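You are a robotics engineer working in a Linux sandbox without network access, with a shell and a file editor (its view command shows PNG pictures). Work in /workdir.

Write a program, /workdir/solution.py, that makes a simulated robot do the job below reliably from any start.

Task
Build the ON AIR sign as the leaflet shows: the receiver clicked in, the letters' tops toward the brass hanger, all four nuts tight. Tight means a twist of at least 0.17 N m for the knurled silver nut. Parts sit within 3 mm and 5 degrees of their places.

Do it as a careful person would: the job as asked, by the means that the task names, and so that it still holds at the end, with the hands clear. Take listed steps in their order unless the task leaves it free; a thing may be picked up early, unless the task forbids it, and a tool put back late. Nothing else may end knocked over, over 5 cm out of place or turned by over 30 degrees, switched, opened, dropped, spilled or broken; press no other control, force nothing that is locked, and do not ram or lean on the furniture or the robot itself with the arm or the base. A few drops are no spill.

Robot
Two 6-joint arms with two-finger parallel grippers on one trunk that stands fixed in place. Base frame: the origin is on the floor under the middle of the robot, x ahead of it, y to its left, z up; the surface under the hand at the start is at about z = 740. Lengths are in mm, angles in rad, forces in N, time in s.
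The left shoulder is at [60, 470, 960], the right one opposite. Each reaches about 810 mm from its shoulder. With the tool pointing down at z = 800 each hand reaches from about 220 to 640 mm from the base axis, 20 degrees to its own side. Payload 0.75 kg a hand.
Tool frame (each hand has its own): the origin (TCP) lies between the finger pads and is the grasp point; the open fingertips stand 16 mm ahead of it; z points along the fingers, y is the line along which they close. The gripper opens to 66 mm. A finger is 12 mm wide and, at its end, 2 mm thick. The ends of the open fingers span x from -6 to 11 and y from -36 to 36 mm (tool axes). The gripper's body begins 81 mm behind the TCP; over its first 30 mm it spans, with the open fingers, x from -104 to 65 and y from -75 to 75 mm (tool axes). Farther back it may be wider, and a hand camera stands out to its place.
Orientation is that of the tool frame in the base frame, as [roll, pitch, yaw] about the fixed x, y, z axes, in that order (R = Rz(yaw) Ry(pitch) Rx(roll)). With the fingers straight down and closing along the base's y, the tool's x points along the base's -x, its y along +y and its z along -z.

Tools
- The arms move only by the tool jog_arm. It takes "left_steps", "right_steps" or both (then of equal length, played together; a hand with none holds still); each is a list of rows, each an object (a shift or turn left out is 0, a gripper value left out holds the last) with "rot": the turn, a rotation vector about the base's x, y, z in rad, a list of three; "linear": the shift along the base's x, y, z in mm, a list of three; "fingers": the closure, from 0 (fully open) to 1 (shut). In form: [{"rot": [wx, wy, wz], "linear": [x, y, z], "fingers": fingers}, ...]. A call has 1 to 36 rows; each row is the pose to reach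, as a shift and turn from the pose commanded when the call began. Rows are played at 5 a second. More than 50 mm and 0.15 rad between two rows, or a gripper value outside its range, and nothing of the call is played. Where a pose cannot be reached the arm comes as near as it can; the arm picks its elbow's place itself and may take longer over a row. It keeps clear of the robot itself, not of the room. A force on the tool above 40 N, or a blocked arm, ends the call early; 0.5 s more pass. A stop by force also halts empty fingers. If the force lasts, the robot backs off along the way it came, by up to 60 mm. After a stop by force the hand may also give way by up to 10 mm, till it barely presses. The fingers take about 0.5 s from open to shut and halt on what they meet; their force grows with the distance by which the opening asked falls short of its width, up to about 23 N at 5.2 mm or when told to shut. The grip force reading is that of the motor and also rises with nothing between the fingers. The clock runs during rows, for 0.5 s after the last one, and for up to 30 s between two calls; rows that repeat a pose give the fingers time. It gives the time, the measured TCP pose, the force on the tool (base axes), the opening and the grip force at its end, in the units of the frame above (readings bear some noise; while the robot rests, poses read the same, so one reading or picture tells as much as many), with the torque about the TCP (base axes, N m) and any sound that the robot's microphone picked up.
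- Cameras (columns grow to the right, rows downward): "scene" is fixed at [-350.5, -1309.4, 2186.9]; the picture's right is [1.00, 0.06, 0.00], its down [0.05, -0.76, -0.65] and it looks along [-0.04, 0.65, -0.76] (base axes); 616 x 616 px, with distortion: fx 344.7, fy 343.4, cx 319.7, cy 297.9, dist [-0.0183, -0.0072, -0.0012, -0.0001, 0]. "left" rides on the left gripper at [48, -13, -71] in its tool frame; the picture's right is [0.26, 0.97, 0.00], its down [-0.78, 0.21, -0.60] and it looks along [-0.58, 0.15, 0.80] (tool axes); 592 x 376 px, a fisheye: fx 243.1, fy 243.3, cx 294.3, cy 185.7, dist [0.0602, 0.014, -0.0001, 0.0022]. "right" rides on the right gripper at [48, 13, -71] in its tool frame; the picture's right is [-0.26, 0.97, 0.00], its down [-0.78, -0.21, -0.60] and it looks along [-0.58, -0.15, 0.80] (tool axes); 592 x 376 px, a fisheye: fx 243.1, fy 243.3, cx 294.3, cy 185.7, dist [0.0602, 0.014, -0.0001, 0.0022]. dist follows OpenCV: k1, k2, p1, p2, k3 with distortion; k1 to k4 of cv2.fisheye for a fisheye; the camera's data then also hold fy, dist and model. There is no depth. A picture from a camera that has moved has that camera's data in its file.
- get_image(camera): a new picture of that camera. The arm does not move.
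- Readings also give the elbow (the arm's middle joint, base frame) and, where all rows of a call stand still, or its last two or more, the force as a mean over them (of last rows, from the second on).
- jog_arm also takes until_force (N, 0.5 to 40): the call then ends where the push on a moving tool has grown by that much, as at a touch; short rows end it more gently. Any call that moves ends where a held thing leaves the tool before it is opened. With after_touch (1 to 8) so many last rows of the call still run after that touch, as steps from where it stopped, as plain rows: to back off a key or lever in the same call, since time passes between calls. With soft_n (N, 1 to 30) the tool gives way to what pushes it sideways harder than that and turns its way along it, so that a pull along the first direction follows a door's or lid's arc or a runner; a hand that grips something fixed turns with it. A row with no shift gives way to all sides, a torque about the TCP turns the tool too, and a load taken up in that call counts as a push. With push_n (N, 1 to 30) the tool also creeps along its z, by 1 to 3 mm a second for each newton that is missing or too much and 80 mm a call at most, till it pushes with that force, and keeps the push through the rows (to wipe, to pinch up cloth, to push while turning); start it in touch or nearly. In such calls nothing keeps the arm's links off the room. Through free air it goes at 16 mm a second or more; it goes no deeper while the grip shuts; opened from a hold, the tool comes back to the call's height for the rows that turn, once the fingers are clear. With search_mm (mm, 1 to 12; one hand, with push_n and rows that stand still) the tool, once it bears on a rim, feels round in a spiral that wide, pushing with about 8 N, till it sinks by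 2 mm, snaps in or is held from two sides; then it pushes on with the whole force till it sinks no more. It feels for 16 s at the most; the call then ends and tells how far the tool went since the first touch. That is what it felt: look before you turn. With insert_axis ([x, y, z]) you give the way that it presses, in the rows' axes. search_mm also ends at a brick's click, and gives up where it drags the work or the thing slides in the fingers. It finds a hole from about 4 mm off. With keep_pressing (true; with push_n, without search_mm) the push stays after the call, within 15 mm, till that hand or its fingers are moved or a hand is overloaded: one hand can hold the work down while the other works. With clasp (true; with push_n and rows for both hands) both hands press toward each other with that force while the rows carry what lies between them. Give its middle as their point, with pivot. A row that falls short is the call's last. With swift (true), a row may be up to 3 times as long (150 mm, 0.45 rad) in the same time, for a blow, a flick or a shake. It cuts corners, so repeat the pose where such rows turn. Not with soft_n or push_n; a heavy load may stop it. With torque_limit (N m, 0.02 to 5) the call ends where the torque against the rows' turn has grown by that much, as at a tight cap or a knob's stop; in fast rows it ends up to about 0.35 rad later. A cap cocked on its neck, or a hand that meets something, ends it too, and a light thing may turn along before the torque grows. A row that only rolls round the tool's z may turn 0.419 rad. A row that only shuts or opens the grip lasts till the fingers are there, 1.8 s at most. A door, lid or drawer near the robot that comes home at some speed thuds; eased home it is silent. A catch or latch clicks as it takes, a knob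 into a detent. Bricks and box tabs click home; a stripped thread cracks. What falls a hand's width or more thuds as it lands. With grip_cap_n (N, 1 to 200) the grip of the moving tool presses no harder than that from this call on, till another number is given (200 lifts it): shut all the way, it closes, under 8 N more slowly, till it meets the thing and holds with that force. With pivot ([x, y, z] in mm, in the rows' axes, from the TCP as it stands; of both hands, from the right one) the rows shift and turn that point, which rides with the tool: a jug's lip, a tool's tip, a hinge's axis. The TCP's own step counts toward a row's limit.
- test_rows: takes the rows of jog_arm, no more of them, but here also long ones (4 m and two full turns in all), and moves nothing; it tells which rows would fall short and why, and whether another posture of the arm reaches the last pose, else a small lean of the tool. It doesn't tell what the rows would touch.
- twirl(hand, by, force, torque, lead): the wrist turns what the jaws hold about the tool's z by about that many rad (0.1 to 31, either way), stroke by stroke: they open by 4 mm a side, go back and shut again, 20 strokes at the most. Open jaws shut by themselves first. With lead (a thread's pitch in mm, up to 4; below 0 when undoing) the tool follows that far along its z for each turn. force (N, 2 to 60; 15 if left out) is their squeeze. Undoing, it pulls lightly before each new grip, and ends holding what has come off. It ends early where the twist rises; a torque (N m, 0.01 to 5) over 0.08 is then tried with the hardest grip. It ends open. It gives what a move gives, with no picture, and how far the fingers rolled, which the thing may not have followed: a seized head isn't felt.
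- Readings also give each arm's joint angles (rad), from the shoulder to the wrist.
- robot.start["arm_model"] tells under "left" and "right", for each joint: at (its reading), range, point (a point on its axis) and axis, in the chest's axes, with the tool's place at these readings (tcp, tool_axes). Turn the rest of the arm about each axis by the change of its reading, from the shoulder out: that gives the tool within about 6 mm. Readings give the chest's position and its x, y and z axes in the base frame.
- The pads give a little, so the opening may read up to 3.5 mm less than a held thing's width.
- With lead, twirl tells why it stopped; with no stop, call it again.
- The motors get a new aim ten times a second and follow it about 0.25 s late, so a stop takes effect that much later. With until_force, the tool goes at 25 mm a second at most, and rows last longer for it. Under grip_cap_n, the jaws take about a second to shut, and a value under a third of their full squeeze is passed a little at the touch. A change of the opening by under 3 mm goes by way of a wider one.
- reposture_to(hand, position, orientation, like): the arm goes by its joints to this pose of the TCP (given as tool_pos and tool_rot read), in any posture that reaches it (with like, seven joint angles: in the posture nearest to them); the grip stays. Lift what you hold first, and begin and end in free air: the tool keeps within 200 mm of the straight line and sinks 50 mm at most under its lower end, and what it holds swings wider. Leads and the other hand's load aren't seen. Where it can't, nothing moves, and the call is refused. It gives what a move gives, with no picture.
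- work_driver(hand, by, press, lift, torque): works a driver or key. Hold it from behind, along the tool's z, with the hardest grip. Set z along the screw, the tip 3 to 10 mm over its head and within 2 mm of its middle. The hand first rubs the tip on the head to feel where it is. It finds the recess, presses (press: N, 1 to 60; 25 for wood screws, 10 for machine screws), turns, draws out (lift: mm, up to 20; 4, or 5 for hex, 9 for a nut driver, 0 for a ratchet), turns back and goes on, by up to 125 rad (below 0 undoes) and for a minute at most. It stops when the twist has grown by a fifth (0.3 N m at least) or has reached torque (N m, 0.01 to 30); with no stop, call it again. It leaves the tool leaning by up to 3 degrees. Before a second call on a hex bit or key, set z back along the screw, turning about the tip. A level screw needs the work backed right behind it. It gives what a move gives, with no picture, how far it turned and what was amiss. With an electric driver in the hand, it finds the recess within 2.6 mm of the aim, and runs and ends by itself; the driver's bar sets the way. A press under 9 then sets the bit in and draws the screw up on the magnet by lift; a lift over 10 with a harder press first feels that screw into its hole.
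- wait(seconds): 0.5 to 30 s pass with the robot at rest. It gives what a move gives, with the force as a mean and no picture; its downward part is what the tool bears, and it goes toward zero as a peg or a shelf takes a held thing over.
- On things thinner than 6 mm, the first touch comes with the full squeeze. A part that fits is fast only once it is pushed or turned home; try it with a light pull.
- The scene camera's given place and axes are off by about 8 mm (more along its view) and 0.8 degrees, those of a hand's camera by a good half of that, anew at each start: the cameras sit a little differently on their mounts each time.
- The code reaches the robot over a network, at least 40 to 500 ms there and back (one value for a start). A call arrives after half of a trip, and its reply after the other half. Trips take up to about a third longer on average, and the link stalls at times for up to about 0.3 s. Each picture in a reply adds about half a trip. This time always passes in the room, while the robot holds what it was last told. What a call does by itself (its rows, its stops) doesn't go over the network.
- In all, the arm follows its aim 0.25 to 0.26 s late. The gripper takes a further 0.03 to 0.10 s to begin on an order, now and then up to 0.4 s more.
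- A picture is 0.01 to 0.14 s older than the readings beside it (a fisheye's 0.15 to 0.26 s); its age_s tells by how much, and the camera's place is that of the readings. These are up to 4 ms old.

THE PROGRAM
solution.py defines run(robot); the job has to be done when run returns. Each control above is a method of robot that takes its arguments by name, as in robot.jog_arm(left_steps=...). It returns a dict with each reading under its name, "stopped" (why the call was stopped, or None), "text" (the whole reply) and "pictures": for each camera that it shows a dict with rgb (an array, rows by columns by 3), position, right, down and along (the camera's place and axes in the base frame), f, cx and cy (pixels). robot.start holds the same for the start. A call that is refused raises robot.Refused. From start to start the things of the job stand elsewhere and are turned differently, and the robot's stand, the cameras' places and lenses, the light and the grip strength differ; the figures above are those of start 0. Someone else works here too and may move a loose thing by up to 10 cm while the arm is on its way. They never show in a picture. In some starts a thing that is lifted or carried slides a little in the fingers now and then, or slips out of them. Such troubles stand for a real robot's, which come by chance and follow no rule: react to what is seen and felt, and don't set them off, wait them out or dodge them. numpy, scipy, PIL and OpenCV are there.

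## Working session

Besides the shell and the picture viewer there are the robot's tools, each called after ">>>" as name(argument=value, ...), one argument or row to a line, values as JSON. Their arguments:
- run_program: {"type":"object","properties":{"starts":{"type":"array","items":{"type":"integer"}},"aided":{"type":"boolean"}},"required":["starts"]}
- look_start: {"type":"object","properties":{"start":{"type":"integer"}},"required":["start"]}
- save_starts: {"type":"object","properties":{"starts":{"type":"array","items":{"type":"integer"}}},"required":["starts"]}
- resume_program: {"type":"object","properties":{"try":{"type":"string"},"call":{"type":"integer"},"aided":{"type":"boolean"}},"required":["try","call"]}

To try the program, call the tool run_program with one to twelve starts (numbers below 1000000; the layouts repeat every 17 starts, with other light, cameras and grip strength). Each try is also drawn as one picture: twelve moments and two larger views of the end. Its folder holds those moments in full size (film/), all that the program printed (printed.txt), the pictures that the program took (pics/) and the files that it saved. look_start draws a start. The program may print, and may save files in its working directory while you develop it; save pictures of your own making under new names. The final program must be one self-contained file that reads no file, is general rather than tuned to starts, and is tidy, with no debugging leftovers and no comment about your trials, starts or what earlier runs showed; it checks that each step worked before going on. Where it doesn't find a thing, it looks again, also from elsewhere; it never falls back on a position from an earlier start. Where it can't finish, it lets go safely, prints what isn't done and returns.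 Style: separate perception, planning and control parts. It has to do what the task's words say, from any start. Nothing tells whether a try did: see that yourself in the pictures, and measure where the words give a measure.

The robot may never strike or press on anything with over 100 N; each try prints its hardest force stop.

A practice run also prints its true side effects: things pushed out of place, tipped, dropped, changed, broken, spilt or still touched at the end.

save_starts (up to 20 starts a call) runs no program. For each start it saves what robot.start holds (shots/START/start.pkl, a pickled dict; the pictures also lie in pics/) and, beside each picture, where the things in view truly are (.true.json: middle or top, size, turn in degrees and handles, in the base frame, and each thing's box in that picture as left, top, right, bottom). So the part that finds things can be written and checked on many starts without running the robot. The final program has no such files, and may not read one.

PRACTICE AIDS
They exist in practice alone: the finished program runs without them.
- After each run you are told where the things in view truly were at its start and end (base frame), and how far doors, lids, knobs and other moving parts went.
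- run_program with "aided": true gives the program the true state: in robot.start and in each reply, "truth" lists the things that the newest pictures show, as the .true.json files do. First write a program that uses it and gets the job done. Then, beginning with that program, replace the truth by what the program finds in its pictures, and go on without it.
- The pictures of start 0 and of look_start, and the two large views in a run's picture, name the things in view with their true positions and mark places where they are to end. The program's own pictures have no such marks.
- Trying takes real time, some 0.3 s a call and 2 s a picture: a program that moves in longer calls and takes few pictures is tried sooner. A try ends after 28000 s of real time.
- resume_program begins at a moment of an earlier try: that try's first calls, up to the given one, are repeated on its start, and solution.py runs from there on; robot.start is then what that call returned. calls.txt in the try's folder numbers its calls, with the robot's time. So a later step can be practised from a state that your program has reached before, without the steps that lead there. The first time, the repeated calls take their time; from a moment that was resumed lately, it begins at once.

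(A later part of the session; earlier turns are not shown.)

```bash
cd /workdir && cat src/h_control.py src/i_handling.py
```

```text
# =====================================================================================
# Control
# =====================================================================================

class Trouble(Exception):
    """A step did not work out."""


@dataclass
class Slack:
    """How far a tool may be from its goal."""
    shift: float
    height: float
    lean: float
    yaw: float


class Arms:
    """Moves the arms in true poses, making up for their calibrated errors and their joints' friction."""

    # How far each joint gives way to a load, in rad for each N m.
    GIVE = np.array([0.012, 0.0045, 0.0033, 0.014, 0.008, 0.0])

    def __init__(self, robot, calibration):
        self.robot, self.calibration = robot, calibration
        self.q, self.reading, self.clicked, self._blind = {}, None, False, {}
        # What the readings don't tell: how far the joints trail their commands, and which way each tool
        # is commanded to point (with the number of readings that this rests on).
        self.lag = {hand: np.zeros(6) for hand in HANDS}
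        self.axis = {hand: (-UP, 5) for hand in HANDS}
        self._read(robot.start)
        self.nominal_mount = {hand: inverse(calibration.kinematics[hand].forward(self.q[hand]))
                              @ self._camera_pose(robot.start["pictures"][hand]) for hand in HANDS}
        calibration.mount = dict(self.nominal_mount)

    @staticmethod
    def _camera_pose(picture):
        axes = Rotation.from_matrix(np.c_[picture["right"], picture["down"], picture["along"]]).as_matrix()
        return pose(picture["position"], axes)

    def _read(self, reply):
        self.reading = reply
        for sound in re.findall("snap|pop", str(reply.get("heard"))):
            self.clicked = sound == "snap"
        for hand in HANDS:
            axes = Rotation.from_euler("xyz", reply[hand + "_tool_rot"]).as_matrix()
            q = self.calibration.kinematics[hand].backward(pose(reply[hand + "_tool_pos"], axes))
            self.q[hand] = np.delete(reply[hand + "_joint angles"], 2) if q is None else q
        return reply

    def tool(self, hand):
        return self.calibration.tool(hand, self.q[hand])

    def gap(self, hand):
        return self.reading[hand + "_finger_gap"]

    def look(self, hand):
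        picture = self.robot.get_image(camera=hand)["pictures"][hand]
        q = self.calibration.kinematics[hand].backward(self._camera_pose(picture) @ inverse(self.nominal_mount[hand]))
        self.q[hand] = self.q[hand] if q is None else q
        image = cv2.GaussianBlur(np.asarray(picture["rgb"], np.float32), (0, 0), 0.7)
        return self.prepare(View(hand, self.q[hand], self.gap(hand), Lens(picture), image))

    def prepare(self, view):
        mount = self.calibration.mount[view.hand]
        key = (round(view.gap), mount.tobytes())
        if key not in self._blind:
            self._blind[key] = view.lens.blind(mount, view.gap)
        view.blind = self._blind[key]
        view.wood = table_colour(view, self.calibration.camera(view))
        return view

    def _sag(self, hand, q):
        """How far the joints' commands lie from their readings by gravity, and by friction on top of that."""
        kinematics = self.calibration.kinematics[hand]
        reach = norm((carry(kinematics.forward(q), -kinematics.HAND * UP) - kinematics.shoulder)[:2]) / 500
        return (np.array([0.0, 0.005 - 0.0256 * reach, -0.013, -0.001, 0.004, 0.005]),
                np.array([0.0035, 0.0139 * reach - 0.001, 0.0075, 0.0025, 0.0025, 0.0048]))

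    def _commanded(self, hand, q, lag=0.0):
        return self.calibration.kinematics[hand].forward(q + self._sag(hand, q)[0] + lag)

    def _felt_lag(self, hand):
        """How far the joints trail their commands, going by the load on the motors."""
        load = np.r_[np.divide(self.reading[hand + "_wrist_force"], 1000), self.reading[hand + "_moment"]]
        return -self.GIVE * (load @ self.calibration.kinematics[hand].slopes(self.q[hand], np.zeros(3)))

    def _jog(self, hand, rows, opening=None, **options):
        """Plays rows. Tells whether they ended early as one of the options asks; any other early end is a trouble."""
        if opening is not None:
            rows = [dict(row, fingers=float(np.clip(1 - opening / OPEN, 0, 1))) for row in rows]
        before, lag, (axis, count) = self.q[hand], self.lag[hand], self.axis[hand]
        try:
            reply = self._read(self.robot.jog_arm(**{hand + "_steps": rows}, **options))
        except self.robot.Refused as refusal:
            raise Trouble(f"a move was refused: {refusal}") from refusal
        q, stop, short = self.q[hand], reply["stopped"], "out of reach" in reply["text"]
        if stop or short or "push_n" in options:
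            self.lag[hand] = np.zeros(6) if stop else self._felt_lag(hand)
            self.axis[hand] = self._commanded(hand, q, self.lag[hand])[:3, 2], 1
        else:
            self.lag[hand] = np.clip(lag + before - q, np.minimum(lag, 0), np.maximum(lag, 0))
            axis = count * rot(rows[-1].get("rot", np.zeros(3))) @ axis + self._commanded(hand, q)[:3, 2]
            self.axis[hand] = axis / norm(axis), count + 1
        trace_jog(self, hand, options, reply)
        if short:
            raise Trouble(f"the {hand} arm fell short of a pose")
        if stop and "push_n" not in options and not ("torque_limit" in options and "torque grew" in stop):
            raise Trouble(f"the {hand} arm {stop.split(';')[0].split(' (the')[0]}")
        return bool(stop)

    def _play(self, hand, aims, opening, trust):
        """Aims the joints at these readings, a row each. `trust`: the share of a miss that is taken for lag."""
        origin = self._commanded(hand, self.q[hand], self.lag[hand])
        commands = [self._commanded(hand, q) for q in aims]
        first = step_between(origin, commands[0])
        if norm(first[:3]) > 40 or norm(first[3:]) > 0.12:
            commands.insert(0, blend(origin, commands[0], 0.5))
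        self._jog(hand, [{"linear": (command[:3, 3] - origin[:3, 3]).tolist(),
                          "rot": rotvec(command[:3, :3] @ origin[:3, :3].T).tolist()} for command in commands], opening)
        self.lag[hand] = trust * np.clip(aims[-1] - self.q[hand], -0.06, 0.06)

    def _through(self, hand, targets, opening=None, trust=0.5):
        """Leads each joint by its friction while it moves, and leaves it unloaded at the end."""
        aims, previous, lead = [], self.q[hand], np.zeros(6)
        for q in targets:
            moving = np.abs(q - previous) > 0.0007
            lead = np.where(moving, np.sign(q - previous), lead)
            previous = np.where(moving, q, previous)
            aims.append(q + lead * self._sag(hand, q)[1])
        aims += [aims[-1], aims[-1], targets[-1]]
        while aims:
            count = 30 if len(aims) > 35 else 35
            batch, aims = aims[:count], aims[count:]
            self._play(hand, batch, opening, 1.0 if aims else trust)

    def follow(self, hand, path, pace, opening=None):
        """Moves along these tool poses, `pace` mm a row at the most."""
        lengths = [max(norm(step[:3]), norm(step[3:]) * 320, 1e-6) for step in map(step_between, path, path[1:])]
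        marks = np.r_[0, np.cumsum(lengths)]
        count = int(np.ceil(marks[-1] / pace))
        strides = np.r_[0.35, 0.8, np.ones(count - 2), 0.8, 0.35, 0.1] if count > 2 else np.ones(count)
        targets = []
        for mark in np.cumsum(strides) / strides.sum() * marks[-1]:
            i = min(np.searchsorted(marks, mark) - 1, len(lengths) - 1)
            targets.append(self.calibration.joints(hand, blend(path[i], path[i + 1], (mark - marks[i]) / lengths[i])))
        if any(q is None for q in targets):
            raise Trouble("a pose was out of reach")
        self._through(hand, targets, opening)
        trace("moved", hand, path[-1][:3, 3], "by", float(marks[-1]), "miss", self.tool(hand)[:3, 3] - path[-1][:3, 3], np.degrees(step_between(path[-1], self.tool(hand))[3:]))

    def move(self, hand, goal, pace=20.0, opening=None):
        self.follow(hand, [self.tool(hand), goal], pace, opening)

    def rise(self, hand, height, pace=12.0):
        self.move(hand, raised(self.tool(hand), height), pace)

    def _corrections(self, hand, goal, point, slack):
        """The joint changes that bring a point on the tool to its place; joints that are near enough rest."""
        q, aim = self.q[hand], self.calibration.joints(hand, goal)
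        if aim is None:
            raise Trouble("a pose was out of reach")
        slopes = self.calibration.kinematics[hand].slopes(q, point)[[0, 1, 2, 5]]
        change = np.where(np.abs(aim - q) > slack.lean, aim - q, 0.0)
        free = [0, 1, 2, 5]
        change[free] = 0
        miss = np.r_[carry(goal, point) - carry(self.tool(hand), point), rotvec(goal[:3, :3] @ self.tool(hand)[:3, :3].T)[2]]
        change[free] = np.linalg.solve(slopes[:, free], miss - slopes @ change)
        if abs(change[5]) < slack.yaw:
            change[5] = 0
            change[:3] = np.linalg.solve(slopes[:3, :3], miss[:3] - slopes[:3, 3:] @ change[3:])
        dip = slopes[:3, 1] / norm(slopes[:3, 1])
        if abs(change[0]) * norm(slopes[:3, 0]) < slack.shift:
            change[0] = 0
        if abs(change[2]) * norm(np.cross(slopes[:3, 2], dip)) < slack.shift:
            change[2] = 0
        change[1] = (miss[2] - np.delete(slopes[2] * change, 1).sum()) / slopes[2, 1]
        if abs(change[1] * slopes[2, 1]) < slack.height:
            change[1] = 0
        return change

    def settle(self, hand, goal, slack, point=(0, 0, 0), tries=6):
        """Nudges the joints one by one till the tool is there. Gives the number of nudges."""
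        for nudges in range(tries):
            change, before = self._corrections(hand, goal, point, slack), self.q[hand]
            if not change.any():
                return nudges
            self._through(hand, [before + change * share for share in (0.6, 1.0)])
            trace("nudge", 1000 * change, 1000 * (self.q[hand] - before), carry(self.tool(hand), point) - carry(goal, point))
        return tries

    def dip_line(self, hand, point):
        """The way that a point on the tool goes for each mm that the shoulder alone lowers it."""
        slope = self.calibration.kinematics[hand].slopes(self.q[hand], point)[:3, 1]
        return slope / -slope[2]

    def dip(self, hand, depth, point):
        """Lowers the tool by the shoulder joint alone, which keeps it to its line within a fraction of a mm."""
        slope = self.calibration.kinematics[hand].slopes(self.q[hand], point)[2, 1]
        change = -depth / slope * np.eye(6)[1]
        self._through(hand, [self.q[hand] + share * change for share in np.linspace(0.1, 1, 5)], trust=1.0)

    def creep(self, hand, height):
        """Brings the tool to this height by the shoulder joint alone, adding to its command till the friction gives."""
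        for _ in range(7):
            miss = height - self.tool(hand)[2, 3]
            if abs(miss) < 1.1:
                return
            change = np.clip(1.3 * miss, -3, 3) / self.calibration.kinematics[hand].slopes(self.q[hand], np.zeros(3))[2, 1]
            self._play(hand, [self.q[hand] + self.lag[hand] + change * np.eye(6)[1]] * 2, None, 1.0)
            trace("creep", miss, height - self.tool(hand)[2, 3])

    def relax(self, hand):
        """Stops pushing on what the tool touches."""
        self.lag[hand] = self._felt_lag(hand)
        self._through(hand, [self.q[hand]])

    def set_opening(self, hand, opening):
        self._jog(hand, [{}] * 3, opening)

    def press(self, hand, force):
        """Presses along the fingers with this force."""
        self._jog(hand, [{}] * 8, push_n=force)

    def feel_in(self, hand, width):
        """Presses down and feels round for the hole."""
        self._jog(hand, [{}] * 3, push_n=9, search_mm=width, insert_axis=[0, 0, -1])

    def roll_room(self, hand):
        return self.calibration.kinematics[hand].roll_room(self.q[hand])

    def spin(self, hand, angle, opening, pace, limit):
        """Sets the opening, then turns the tool clockwise about its own axis. Tells whether it met the twist `limit`."""
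        turns = np.linspace(0, angle, int(abs(angle) / pace) + 2)[1:]
        rows = [{}] * 2 + [{"rot": (wrapped(turn) * self.axis[hand][0]).tolist()} for turn in turns]
        return self._jog(hand, rows, opening, torque_limit=limit)


@dataclass(eq=False)
class Load(Thing):
    """A held thing: its pose in the tool's axes, how it was taken, and from where."""
    grasp: Grasp = None
    source: np.ndarray = None


class Handler:
    """Gets about, looks, takes things and puts them down."""

    # The left hand's views of the table as (x, y, z, yaw, lean, opening); the right hand's are their mirror image.
    SURVEY = [(280, 400, 930, 0, -0.15, 66), (290, 230, 930, 0, -0.1, 66), (290, 60, 930, 0, -0.1, 66),
              (400, 40, 920, -0.9, 0, 66), (380, 100, 900, -0.2, 0.1, 33), (470, 70, 920, -0.5, 0.3, 66),
              (540, 230, 930, -0.2, 0.3, 66), (480, 230, 930, -1.4, 0.1, 66), (530, 400, 930, 0, 0.1, 66),
              (410, 400, 930, 0, 0, 66)]
    SIDE = {"left": 1, "right": -1}
    CLEAR_HEIGHT = 850.0

    def __init__(self, robot):
        self.calibration, self.scene = Calibration(), Scene()
        self.arms = Arms(robot, self.calibration)
        self.planner = Planner(self.calibration, self.scene)
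        self.load = {hand: None for hand in HANDS}
        self.survey_shifts = itertools.cycle((0, 25, -15, 45))

    # ----- getting about and looking

    def travel(self, hand, goal, opening=None):
        other = HANDS[hand == "left"]
        if self.SIDE[other] * self.arms.tool(other)[1, 3] < 330 and self.SIDE[hand] * goal[1, 3] < 330:
            self.park(other)
        load = self.load[hand]
        points = gripper_points(round(max(self.arms.gap(hand), opening or 0)))
        points = points if load is None else np.vstack([points, load_points(load)])
        path = self.planner.path(hand, self.arms.tool(hand), goal, points, self.planner.relief())
        if path is None:
            raise Trouble("a pose was out of reach")
        self.arms.follow(hand, path, 22.0 if load and load.kind in PANELS else 36.0, opening)

    def park(self, hand):
        self.travel(hand, tool_pose([280, 400 * self.SIDE[hand], 930], 0, -0.15), None if self.load[hand] else OPEN)

    def look_at(self, xy, turn):
        hand, tool = self.planner.viewpoint(xy, turn)
        self.travel(hand, tool, OPEN)
        return self.arms.look(hand)

    def look_again(self, xy):
        take_stock(self.scene, [self.look_at(xy, turn) for turn in (-0.8, 0.8)], self.calibration)

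    def look_over_table(self):
        """Pictures of the whole table, each time from other places."""
        views, shift = [], next(self.survey_shifts)
        for hand, side in self.SIDE.items():
            for x, y, z, yaw, lean, opening in self.SURVEY:
                self.travel(hand, tool_pose([x - abs(shift), side * (y + shift), z], side * yaw, lean), opening)
                views.append(self.arms.look(hand))
        return views

    def survey(self):
        """Calibrates the cameras and the arms, and finds out what lies where."""
        for hand in HANDS:
            self.park(hand)
        views = self.look_over_table()
        for hand in HANDS:
            own = [view for view in views if view.hand == hand]
            self.calibration.mount[hand] = fit_mount(own, self.arms.nominal_mount[hand])[0]
        views = [self.arms.prepare(view) for view in views]
        if not all(calibrate_on_board(views, self.calibration).values()):
            raise Trouble("the back board wasn't found")
        take_stock(self.scene, views, self.calibration)

    def sight(self, hand, insist=False):
        """The board as the hand's camera sees it now; the hand's load is measured in the same picture."""
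        view = self.arms.look(hand)
        if self.load[hand]:
            self.check_load(hand, view)
        board = track_board(view, self.calibration, self.scene, self.load[hand])
        if board is None and insist:
            raise Trouble("the back board was no longer in its place")
        return self.calibration.board() if board is None else board

    def find_board(self):
        xy = self.calibration.board()[:2, 3]
        view = self.look_at(xy, 0.0)
        if track_board(view, self.calibration, self.scene) is None:
            views = [view] + [self.look_at(xy, turn) for turn in (-0.8, 0.8)]
            if not find_board_again(views, self.calibration, self.scene) \
                    and not find_board_again(self.look_over_table(), self.calibration, self.scene):
                raise Trouble("the back board wasn't found")

    # ----- taking and putting down

    def refit(self, hand, thing, span):
        """Corrects a thing's pose by a new picture. Tells whether the thing was seen."""
        view = self.arms.look(hand)
        camera = self.calibration.camera(view)
        if thing.kind in PANELS:
            fit = refit_panel(view, camera, thing.kind, thing.pose, span)
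            found = fit and fit.pose
        else:
            found = refit_part(view, camera, thing, span)
        if found is not None:
            thing.pose = found
        return found is not None

    def grips(self, grasp):
        return grasp.width - 4.5 < self.arms.gap(grasp.hand) < grasp.width + 1.5

    def close_on(self, grasp, kind):
        self.arms.set_opening(grasp.hand, 0)
        trace("grip", kind, self.arms.gap(grasp.hand), grasp.width)
        if not self.grips(grasp):
            raise Trouble(f"the fingers missed the {NAMES[kind]}")

    def take(self, thing, grasp):
        hand, arms = grasp.hand, self.arms
        trace("TAKE", thing.kind, hand, thing.xy, "lean", lean_of(grasp.grip), "cost", float(grasp.cost))
        try:
            self.travel(hand, raised(thing.pose @ grasp.grip, 70), OPEN)
            self.refit(hand, thing, 12)
            arms.move(hand, raised(thing.pose @ grasp.grip, max(HEIGHT[thing.kind], 14) + 10), opening=grasp.opening)
            if not self.refit(hand, thing, 6):
                raise Trouble(f"the {NAMES[thing.kind]} was no longer in its place")
            arms.move(hand, thing.pose @ grasp.grip, 8)
            for _ in range(2):
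                self.refit(hand, thing, 3)
                slack = Slack(0.7 if thing.kind == "nut" else 1.2, 1.2, 0.02, 0.03)
                if arms.settle(hand, thing.pose @ grasp.grip, slack, tries=2) == 0:
                    break
            self.close_on(grasp, thing.kind)
        except Trouble:
            self.scene.doubt(thing)
            raise
        self.load[hand] = Load(thing.kind, gripped(thing, arms.tool(hand), grasp.grip), grasp=grasp, source=thing.pose)
        self.scene.remove(thing)
        if thing.kind in PANELS:
            self.scene.uncovered.append(thing.xy)
        arms.rise(hand, 40, 10)
        self.check_load(hand, arms.look(hand))

    def holds(self, hand):
        return self.arms.gap(hand) > self.load[hand].grasp.width - 4.5

    def check_load(self, hand, view):
        """Measures where the load sits between the fingers."""
        load = self.load[hand]
        if not self.holds(hand):
            raise Trouble(f"the {NAMES[load.kind]} slipped out of the fingers")
        held = measure_held(view, self.calibration.mount[hand], load.kind, load.pose)
        if held is not None:
            load.pose = held

    def put_down(self, hand, place):
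        arms, load = self.arms, self.load[hand]
        self.travel(hand, raised(place, 25) @ inverse(load.pose))
        self.check_load(hand, arms.look(hand))
        arms.move(hand, raised(place, 3) @ inverse(load.pose), 8)
        arms.dip(hand, (arms.tool(hand) @ load.pose)[2, 3] - place[2, 3] + 3, carry(load.pose, -HEIGHT[load.kind] * UP))
        now = arms.tool(hand) @ load.pose
        trace("put", now[:3, 3] - place[:3, 3], np.degrees(lean_of(now)))
        if now[2, 3] > place[2, 3] + 5:
            raise Trouble(f"the {NAMES[load.kind]} met something as it was put down")
        thing = Thing(load.kind, level_pose(now[:2, 3], place[2, 3], yaw_of(now)))
        arms.set_opening(hand, load.grasp.opening)
        self.load[hand] = None
        self.scene.add(thing)
        arms.rise(hand, 40)
        if not self.refit(hand, thing, 8):
            self.scene.remove(thing)
            self.scene.unsure.append(thing.xy)
            raise Trouble(f"the {NAMES[thing.kind]} didn't stay where it was put")

    def shift(self, thing, keep_free=None, taker=None):
        """Puts a thing somewhere handier, outside `keep_free`. Tells whether there was a way to."""
        if thing.kind in PANELS:
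            plan = self.planner.panel_aside(thing, keep_free)
        else:
            plan = self.planner.transfer(thing, taker or self.planner.taker(thing), keep_free)
        if plan is not None:
            grasp, place = plan
            self.take(thing, grasp)
            self.put_down(grasp.hand, place)
        return plan is not None

    def withdraw(self, hand, room=8.0):
        """Lifts a hand straight up out of the work, with its load or else with the fingers opened by `room`."""
        arms, load = self.arms, self.load[hand]
        if load and not self.holds(hand):
            self.scene.unsure.append(arms.tool(hand)[:2, 3])
            self.load[hand] = load = None
        if not load and arms.gap(hand) < OPEN - 4:
            arms.set_opening(hand, arms.gap(hand) + room)
        height = min(self.CLEAR_HEIGHT - arms.tool(hand)[2, 3], 80)
        if height > 3:
            arms.rise(hand, height, 8 if load else 12)

    def free_hands(self):
        for hand in HANDS:
            self.withdraw(hand)
            if self.load[hand]:
                self.put_down(hand, self.load[hand].source)

    def recover(self):
        """After a setback: empties the hands and looks again at all that may have changed."""
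        self.free_hands()
        if self.scene.bare is not None:
            self.find_board()
        while self.scene.unsure:
            self.look_again(self.scene.unsure.pop())
```

```bash
cd /workdir && cat src/g_plan.py
```

```text
# =====================================================================================
# Planning
# =====================================================================================

def corners(a, half, centre=(0, 0)):
    signs = np.array([(1, 1), (-1, 1), (-1, -1), (1, -1)])
    return carry(a, np.c_[centre + signs * half, np.zeros(4)])


def board_corners(board):
    return np.vstack([corners(board, PANEL), corners(board, *HANGER)])


GRID_POINTS = np.stack(np.meshgrid(*[np.arange(BENCH[0][i], BENCH[1][i], GRID) for i in (0, 1)]), -1)


def cells(points):
    cell = np.round((np.asarray(points)[..., :2] - BENCH[0]) / GRID).astype(np.int32)
    return np.clip(cell, 0, np.subtract(GRID_POINTS.shape[1::-1], 1)).astype(np.int32)


def value_at(grid, points):
    cell = cells(points)
    return grid[cell[..., 1], cell[..., 0]]


def hull_mask(points):
    return cv2.fillConvexPoly(np.zeros(GRID_POINTS.shape[:2], np.uint8), cv2.convexHull(cells(points)), 1) > 0


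def disc_mask(xy, radius):
    return norm(GRID_POINTS - xy, axis=2) < radius


def distance_to(mask):
    return GRID * cv2.distanceTransform((~mask).astype(np.uint8), cv2.DIST_L2, 5)


class Relief:
    """The height of whatever stands on the table, on a grid."""

    def __init__(self, scene, board, without=()):
        self.height = np.full(GRID_POINTS.shape[:2], TABLE, np.float32)
        self._widened = {}
        for rest, (half, centre) in itertools.product(scene.rests.values(), REST_BARS):
            self._box(rest, half, centre)
        for thing in scene.things():
            if thing not in without:
                self._add(thing.kind, thing.pose)
        if board is not None:
            self._add("board", board)
            for kind, stud in scene.fitted:
                self._add(kind, board @ seat_pose(kind, stud))

    def _box(self, a, half, centre=(0, 0), above=0.0):
        inside = hull_mask(corners(a, half, centre))
        slope = -a[:2, 2] / a[2, 2]
        top = a[2, 3] + above + (GRID_POINTS[inside] - a[:2, 3]) @ slope
        self.height[inside] = np.maximum(self.height[inside], top)

    def _disc(self, centre, radius):
        inside = hull_mask(edge_circle(centre, radius, ANY, 16)[:, :3])
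        self.height[inside] = np.maximum(self.height[inside], centre[2])

    def _add(self, kind, a):
        if kind in ROUND:
            self._disc(a[:3, 3], RADIUS[kind])
        elif kind == "receiver":
            self._box(a, RECEIVER)
        elif kind == "frame":
            for sign in (-1, 1):
                self._box(a, (PANEL[0], 14), (0, 61 * sign))
                self._box(a, (14, PANEL[1]), (86 * sign, 0))
        elif kind == "plate":
            self._box(a, PANEL)
            self._box(a, (62, 55), above=13)
        else:
            self._box(a, PANEL)
            self._box(a, *HANGER)
            for stud in STUDS:
                self._disc(carry(a, np.r_[stud, STUD_HEIGHT]), STUD_RADIUS)

    def clearance(self, points, margin):
        """How far the lowest of these points lies above what is within `margin` of it."""
        if margin not in self._widened:
            size = 2 * int(round(margin / GRID)) + 1
            self._widened[margin] = cv2.dilate(self.height, cv2.getStructuringElement(cv2.MORPH_ELLIPSE, (size, size)))
        return float((points[:, 2] - value_at(self._widened[margin], points)).min())


@functools.lru_cache(maxsize=None)
def finger_corners(gap):
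    return [(np.array(hull, float) + (0, gap / 2, 0)) * (1, side, 1) for side in (-1, 1) for hull in FINGER_HULLS[:2]]


@functools.lru_cache(maxsize=None)
def gripper_points(gap):
    points = [np.linspace(a, b, int(norm(a - b) / 4) + 2)
              for hull in finger_corners(gap) for a, b in itertools.combinations(hull, 2)]
    for low, high in GRIPPER_BOXES:
        grid = np.stack(np.meshgrid(*[np.linspace(a, b, int((b - a) / 9) + 2) for a, b in zip(low, high)]), -1)
        points.append(grid.reshape(-1, 3))
    return np.vstack(points)


def load_points(load):
    """Points on the underside of a held thing, in the tool's axes."""
    if load.kind in PANELS:
        flat = [(x, y, -SHEET) for x in np.linspace(-100, 100, 21) for y in np.linspace(-75, 75, 16)]
        return carry(load.pose, flat)
    foot = -HEIGHT[load.kind] * UP
    return carry(load.pose, np.vstack([edge_circle(foot, RADIUS[load.kind], ANY, 16)[:, :3], foot]))


def pinch(xy, tips, yaw, lean=0.0, along=2.5):
    """The tool's pose with the pads' point `along` over xy and the fingertips' lowest corner at height `tips`."""
    height = tips + (FINGERTIP - 10) * np.cos(lean) + 6.5 * np.sin(lean)
    return tool_pose([xy[0], xy[1], height], yaw, lean) @ pose([-along, 0, -10.0])


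@dataclass
class Grasp:
    """`grip` is the tool's pose in the axes of the thing."""
    hand: str
    grip: np.ndarray
    width: float
    opening: float
    cost: float = 0.0


# The frame is taken by the middle of a long bar, the plate by the letter I: (grip, width, opening).
PANEL_GRIPS = {"frame": [(pinch((0, 61 * side), -9.8, yaw, lean), 28.0, 46.0)
                         for side in (-1, 1) for yaw in (0, np.pi) for lean in (0, 0.25, 0.5)],
               "plate": [(pinch((0, -12), 2.0, yaw, lean), 2 * LETTER_RADIUS, 18.0)
                         for yaw in (np.pi / 2, -np.pi / 2) for lean in (0, 0.2, 0.4, 0.58)]}


def cheapest(options):
    """Of (cost, choice) pairs, the choice with the least finite cost, or None."""
    cost, choice = min(options, key=lambda option: option[0], default=(np.inf, None))
    return choice if np.isfinite(cost) else None


class Planner:
    """Chooses grasps, places and paths."""

    EASY_REACH, FULL_REACH = 520.0, 590.0
    LEANS = (0.0, 0.15, 0.3, 0.45, 0.58, 0.68, 0.76)
    YAWS = np.arange(24) * np.pi / 12
    # Where upright pads take a part: along the tool's x, and the fingertips' height over the part's foot.
    PINCH = {"long": (2.5, 10.0), "short": (2.5, 3.5), "nut": (0.2, 3.0), "receiver": (2.5, 8.0)}

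    def __init__(self, calibration, scene):
        self.calibration, self.scene = calibration, scene

    def relief(self, *without):
        return Relief(self.scene, self.calibration.board(), without)

    def distance(self, hand, xy):
        return norm(np.asarray(xy)[..., :2] - self.calibration.kinematics[hand].shoulder[:2], axis=-1)

    def nearer_hand(self, xy):
        return min(HANDS, key=lambda hand: self.distance(hand, xy))

    def strain(self, hand, tool, rises=(0.0, 80.0)):
        """How awkward a pose is for an arm, also when raised by each of `rises`; infinite where out of reach."""
        kinematics, worst = self.calibration.kinematics[hand], 0.0
        fingers = carry(tool, np.vstack(finger_corners(50)))
        if np.any((fingers[:, 0] < STAND_FRONT) & (fingers[:, 2] < STAND_TOP)):
            return np.inf
        for rise in rises:
            stretch = norm(tool[:3, 3] + rise * UP - kinematics.HAND * tool[:3, 2] - kinematics.shoulder)
            if stretch > self.FULL_REACH + (6 if rise else 0):
                return np.inf
            q = self.calibration.joints(hand, raised(tool, rise))
            if not kinematics.allows(q):
                return np.inf
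            worst = max(worst, (max(0.0, stretch - self.EASY_REACH) / 45) ** 2 + 0.08 * q[5] ** 2 + q[3] ** 2)
        return worst

    @staticmethod
    def crowding(relief, tool, opening):
        """0 where the open gripper has ample room in this pose, infinite where it has none."""
        points = carry(tool, gripper_points(round(opening)))
        for margin, cost in ((12, 0.0), (8, 0.7), (4, 2.5), (2, 6.0)):
            if relief.clearance(points, margin) > 0.3:
                return cost
        return np.inf

    def _grasp(self, hand, thing, tool, width, relief):
        cost, room = self.strain(hand, tool), 0
        if np.isfinite(cost):
            crowding, room = min((self.crowding(relief, tool, min(width + room, OPEN)) + extra, room)
                                 for room, extra in ((18, 0), (11, 1)))
            cost += crowding
        return cost, Grasp(hand, inverse(thing) @ tool, width, min(width + room, OPEN), cost)

    def part_grasp(self, hand, part, lean, relief):
        """The best way to take a small part from the table with this hand and lean, or None."""
        if part.kind == "receiver":
            ways = [(yaw_of(part.pose) + k * np.pi / 2, 2 * RECEIVER[1 - k % 2]) for k in range(0, 4, 1 if lean else 2)]
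        else:
            ways = [(yaw, 2 * RADIUS[part.kind]) for yaw in self.YAWS]
        along, tips = self.PINCH[part.kind] if lean == 0 else (2.5, 3.0 + 0.5 * (HEIGHT[part.kind] - 14))
        tips += part.pose[2, 3] - HEIGHT[part.kind]
        return cheapest(self._grasp(hand, part.pose, pinch(part.xy, tips, yaw, lean, along), width, relief)
                        for yaw, width in ways)

    def panel_grasps(self, panel):
        """All ways to take a panel where it lies. The frame is gripped no deeper than there is room under it."""
        grasps, relief = [], self.relief(panel)
        for grip, width, opening in PANEL_GRIPS[panel.kind]:
            lift = max(0.0, 0.8 - relief.clearance(carry(panel.pose @ grip, gripper_points(round(opening))), 2))
            for hand in HANDS:
                cost = self.strain(hand, panel.pose @ grip) + 12 * lean_of(grip) + lift / 3
                if lift < (6.5 if panel.kind == "frame" else 2) and np.isfinite(cost):
                    grasps.append(Grasp(hand, raised(grip, lift), width, opening, cost))
        return grasps

    def grasp_towards(self, kind, grasps, place):
        """Of a panel's grasps, the one that best suits this place too (the frame goes either way round), or None."""
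        places = [place, place @ pose(axes=rot_z(np.pi))][:2 if kind == "frame" else 1]
        costs = [grasp.cost + min(self.strain(grasp.hand, a @ grasp.grip, (0, 45)) for a in places) for grasp in grasps]
        return cheapest((cost, replace(grasp, cost=cost)) for cost, grasp in zip(costs, grasps))

    def panel_grasp(self, panel):
        """The grasp by which a panel can be both taken and fitted, or None."""
        return self.grasp_towards(panel.kind, self.panel_grasps(panel), self.calibration.board() @ seat_pose(panel.kind))

    def board_grasp(self, goal):
        """A hold on the socket's walls, or on the fitted plate, by which the board can be slid to the goal; or None."""
        board, relief, options = self.calibration.board(), self.relief(), []
        if self.scene.has("plate"):
            for hand, (grip, width, opening) in itertools.product(HANDS, PANEL_GRIPS["plate"]):
                grip = seat_pose("plate") @ grip
                options.append((self.strain(hand, board @ grip), Grasp(hand, grip, width, opening)))
        else:
            for hand, lean, k in itertools.product(HANDS, self.LEANS, range(4)):
                tool = board @ pinch(SOCKET_AT, 1.0, k * np.pi / 2, lean)
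                cost, grasp = self._grasp(hand, board, tool, 2 * SOCKET_OUTER[1 - k % 2], relief)
                options.append((cost + 0.5 * (k % 2), grasp))
        way = [blend(board, goal, share) for share in np.linspace(0.15, 1, 7)]
        return cheapest((cost + max(self.strain(grasp.hand, a @ grasp.grip) for a in way) + 6 * lean_of(grasp.grip), grasp)
                        for cost, grasp in options if np.isfinite(cost))

    def reaches(self, board):
        """How far each stud, and the socket, lies from the nearer shoulder."""
        places = carry(board, np.c_[np.vstack([STUDS, SOCKET_AT]), np.zeros(5)])
        return np.min([self.distance(hand, places) for hand in HANDS], axis=0)

    def brink(self, board):
        """How far the board lies from the table's near edge; its hanger may stand over."""
        return min(corners(board, PANEL)[:, 0].min() - self.scene.edge, board_corners(board)[:, 0].min() - STAND_FRONT)

    def board_in_reach(self, reach):
        board = self.calibration.board()
        return self.reaches(board).max() < reach and self.brink(board) > -10

    def site_cost(self, board, panel_grasps):
        """How awkward it is to build the sign with the board here."""
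        reach, brink = self.reaches(board), self.brink(board)
        if reach.max() > 562 or brink < 0:
            return np.inf
        grasps = [self.grasp_towards(kind, ways, board @ seat_pose(kind)) for kind, ways in panel_grasps.items()]
        socket = carry(board, seat_pose("receiver")[:3, 3])
        handovers = sum(self.distance(self.nearer_hand(part.xy), socket) > 565 for part in self.scene.loose("receiver"))
        return (((np.maximum(reach[:4] - 490, 0) / 45) ** 2).sum() + max(0, 30 - brink) / 12 + handovers
                + sum(grasp.cost if grasp else 20 for grasp in grasps))

    def sweep(self, goal):
        """The part of the table that the board passes over on its way to the goal."""
        board = self.calibration.board()
        return hull_mask(np.vstack([board_corners(blend(board, goal, share)) for share in np.linspace(0, 1, 5)]))

    def in_the_way(self, sweep):
        """The loose things that the board would meet."""
        room = distance_to(sweep & ~hull_mask(board_corners(self.calibration.board())))
        return ([part for part in self.scene.parts if value_at(room, part.xy) < RADIUS[part.kind] + 13]
                + [panel for panel in self.scene.panels.values() if value_at(room, load_points(panel)).min() < 8])

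    def site(self):
        """Where both arms together reach all of the sign from above, and the board can be slid to; or None."""
        board = self.calibration.board()
        rests = Relief(self.scene, None, self.scene.things()).height > TABLE
        blocked = (distance_to(rests) < 7) & (distance_to(hull_mask(board_corners(board))) > 3)
        goals = [level_pose((x, y), board[2, 3], yaw_of(board) + turn) for x in range(290, 400, 12)
                 for y in range(-60, 61, 20) for turn in np.radians(np.arange(-90, 91, 15))]
        options, panel_grasps = [], {kind: self.panel_grasps(panel) for kind, panel in self.scene.panels.items()}
        for goal in goals:
            cost = self.site_cost(goal, panel_grasps)
            if np.isfinite(cost) and not (blocked & self.sweep(goal)).any():
                clearing = sum(6 if thing.kind in PANELS else 1.2 for thing in self.in_the_way(self.sweep(goal)))
                options.append((cost + clearing + 1.5 * abs(step_between(board, goal)[5]), goal))
        options.sort(key=lambda option: option[0])
        return next((goal for _, goal in options[:90:3] if self.board_grasp(goal)), None)

    def hands_for(self, kind, stud):
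        """The hands that reach a part's place from above."""
        xy = carry(self.calibration.board(), seat_pose(kind, stud)[:3, 3])
        return [hand for hand in HANDS if self.distance(hand, xy) < 578] or [self.nearer_hand(xy)]

    def next_part(self, kind, studs):
        """The easiest (part, grasp, stud) that one upright hand can see through, or None."""
        options = []
        for part in self.scene.loose(kind):
            relief = self.relief(part)
            grasps = {hand: self.part_grasp(hand, part, 0.0, relief) for hand in HANDS}
            for stud in studs:
                xy = carry(self.calibration.board(), seat_pose(kind, stud)[:3, 3])
                options += [(grasps[hand].cost + self.distance(hand, xy) / 100 + 3 * self.scene.misses_at(part.xy),
                             (part, grasps[hand], stud)) for hand in self.hands_for(kind, stud) if grasps[hand]]
        return cheapest(options)

    def hindrances(self, part):
        """The things without one of which this part could be taken, the nearest first."""
        others = [thing for thing in self.scene.things() if thing is not part]
        for thing in sorted(others, key=lambda thing: norm(thing.xy - part.xy)):
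            relief = self.relief(part, thing)
            if norm(thing.xy - part.xy) < 250 and any(self.part_grasp(hand, part, lean, relief)
                                                      for hand in HANDS for lean in self.LEANS):
                yield thing

    def taker(self, part):
        """The hand on whose side parts of this kind are scarcer."""
        others = [self.nearer_hand(other.xy) for other in self.scene.loose(part.kind) if other is not part]
        return min(HANDS, key=lambda hand: (others.count(hand), self.distance(hand, part.xy)))

    def panel_aside(self, panel, keep_free):
        """A grasp and a better place for a panel, on its rest or on the table, away from `keep_free`; or None."""
        relief, kind, rest = self.relief(panel), panel.kind, self.scene.rests.get(panel.kind)
        room, grasps = distance_to(~self.scene.bare | (relief.height > TABLE)), self.panel_grasps(panel)
        places = [level_pose((x, y), TABLE + SHEET, turn * np.pi / 4)
                  for x in range(290, 600, 30) for y in range(-480, 481, 30) for turn in range(8)]
        places = [a for a in places if value_at(room, load_points(Thing(kind, a))).min() > 10]
        if rest is not None:
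            on_rest = [rest @ level_pose((x, y), SHEET, turn * np.pi / 2)
                       for x in (-25, 0, 25) for y in (-35, 0, 35) for turn in range(4)]
            places += [a for a in on_rest if relief.clearance(load_points(Thing(kind, a)), 6) > -1.5]
        options, seat = [], self.calibration.board() @ seat_pose(kind)
        for place in places:
            onward = min(self.strain(hand, place @ grip) + self.strain(hand, seat @ grip, (0, 45)) + 12 * lean_of(grip)
                         for hand in HANDS for grip, _, _ in PANEL_GRIPS[kind])
            covered = 0 if keep_free is None else hull_mask(corners(place, np.add(PANEL, 15)))[keep_free].mean()
            cost = min(onward, 20) + 25 * covered + 8 * (covered > 0)
            options += [(cost + grasp.cost + self.strain(grasp.hand, place @ grasp.grip), (grasp, place)) for grasp in grasps]
        return cheapest(options)

    def transfer(self, part, taker, keep_free=None):
        """A grasp, and a place for the part from which `taker` can fetch it (or nearer to that); or None."""
        relief = self.relief(part)
        room = distance_to(~self.scene.bare | (relief.height > TABLE))[::4, ::4] - RADIUS[part.kind]
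        if keep_free is None:
            room *= self.distance(taker, GRID_POINTS[::4, ::4]) < max(self.distance(taker, part.xy) - 30, 540)
        else:
            room = np.minimum(room, distance_to(keep_free)[::4, ::4] - RADIUS[part.kind] - 6)
        spots, room = GRID_POINTS[::4, ::4][room > 14], room[room > 14]
        reach = self.distance(taker, spots)
        costs = (np.maximum(32 - room, 0) / 5 + np.maximum(reach - 510, 0) / 25 + 8 * (reach > 570)
                 + np.maximum(330 - reach, 0) / 25 + np.maximum(250 - spots[:, 0], 0) / 15 + norm(spots - part.xy, axis=1) / 300)
        costs[norm(spots - part.xy, axis=1) < 25] = np.inf
        options = []
        for hand, lean in itertools.product(HANDS, self.LEANS):
            grasp = self.part_grasp(hand, part, lean, relief)
            if grasp is None:
                continue
            beyond = np.maximum(self.distance(hand, spots) - 200 * np.sin(lean) - self.EASY_REACH, 0)
            ranked = np.argsort(costs + np.where(beyond < 62, (beyond / 45) ** 2, np.inf))
            for spot, yaw in itertools.product(ranked[[k * k for k in range(14) if k * k < len(ranked)]], self.YAWS[::2]):
                place = level_pose(spots[spot], part.pose[2, 3], yaw)
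                cost = grasp.cost + 4 * lean + costs[spot] + self.strain(hand, place @ grasp.grip)
                if np.isfinite(cost):
                    options.append((cost + self.crowding(relief, place @ grasp.grip, grasp.opening), (grasp, place)))
        return cheapest(options)

    def seat_for(self, hand, load, stud):
        """The held part's place on the board, turned to suit the arm and the camera; or None."""
        board, relief, options = self.calibration.board(), self.relief(), []
        for spin in self.YAWS if load.kind in ROUND else (0,) if load.kind == "plate" else (0, np.pi):
            seat = seat_pose(load.kind, stud) @ pose(axes=rot_z(spin))
            tool = seat @ inverse(load.pose)
            cost = self.strain(hand, board @ tool, (0, 45))
            if stud is not None and np.isfinite(cost):
                cost += 3 * norm(tool[:2, 0] + (0, np.sign(STUDS[stud][1])))
                cost += min(self.crowding(relief, board @ raised(tool, 6), 32), 8) / 2
                if load.kind == "nut":
                    room = self.calibration.kinematics[hand].roll_room(self.calibration.joints(hand, board @ tool))
                    cost += 3 * np.maximum(np.subtract((2.0, 0.8), room), 0).sum()
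            options.append((cost, seat))
        return cheapest(options)

    def reach_for(self, kind, stud, tips):
        """A hand, and its pose in the board's axes with the fingertips `tips` above a fitted part's top."""
        hand, part = self.hands_for(kind, stud)[0], inverse(pinch((0, 0), tips, 0.0, along=0.0))
        seat = self.seat_for(hand, Thing(kind, part), stud)
        return hand, None if seat is None else seat @ inverse(part)

    def viewpoint(self, xy, turn=0.0):
        """A hand and a pose from which its camera sees the table round this spot."""
        hand = self.nearer_hand(xy)
        shoulder, far = self.calibration.kinematics[hand].shoulder[:2], self.distance(hand, xy)
        outward = (xy - shoulder) / far
        heading = np.arctan2(outward[1], outward[0]) + turn
        offset = xy - 25 * np.array([np.cos(heading), np.sin(heading)]) - shoulder
        position = shoulder + offset / norm(offset) * np.clip(norm(offset), 240, 540)
        return hand, tool_pose([*position, 915], heading, 0.0 if far < 570 or turn else 0.2)

    def path(self, hand, start, goal, points, relief):
        """Tool poses from start to goal: up, across above everything, and down. None where out of reach."""
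        ends = [self.calibration.joints(hand, tool) for tool in (start, goal)]
        if any(q is None for q in ends):
            return None
        across = []
        for share in np.linspace(0, 1, 25):
            tool = self.calibration.tool(hand, ends[0] + share * (ends[1] - ends[0]))
            across.append(raised(tool, start[2, 3] + share * (goal[2, 3] - start[2, 3]) - tool[2, 3]))
        lowest = np.array([tool[2, 3] + 14 - relief.clearance(carry(tool, points), 16) for tool in across])
        if all(tool[2, 3] >= low for tool, low in zip(across, lowest)):
            return across
        level = max(lowest.max(), min(start[2, 3], goal[2, 3]))
        return [start] + [raised(tool, max(0.0, level - tool[2, 3])) for tool in across] + [goal]
```

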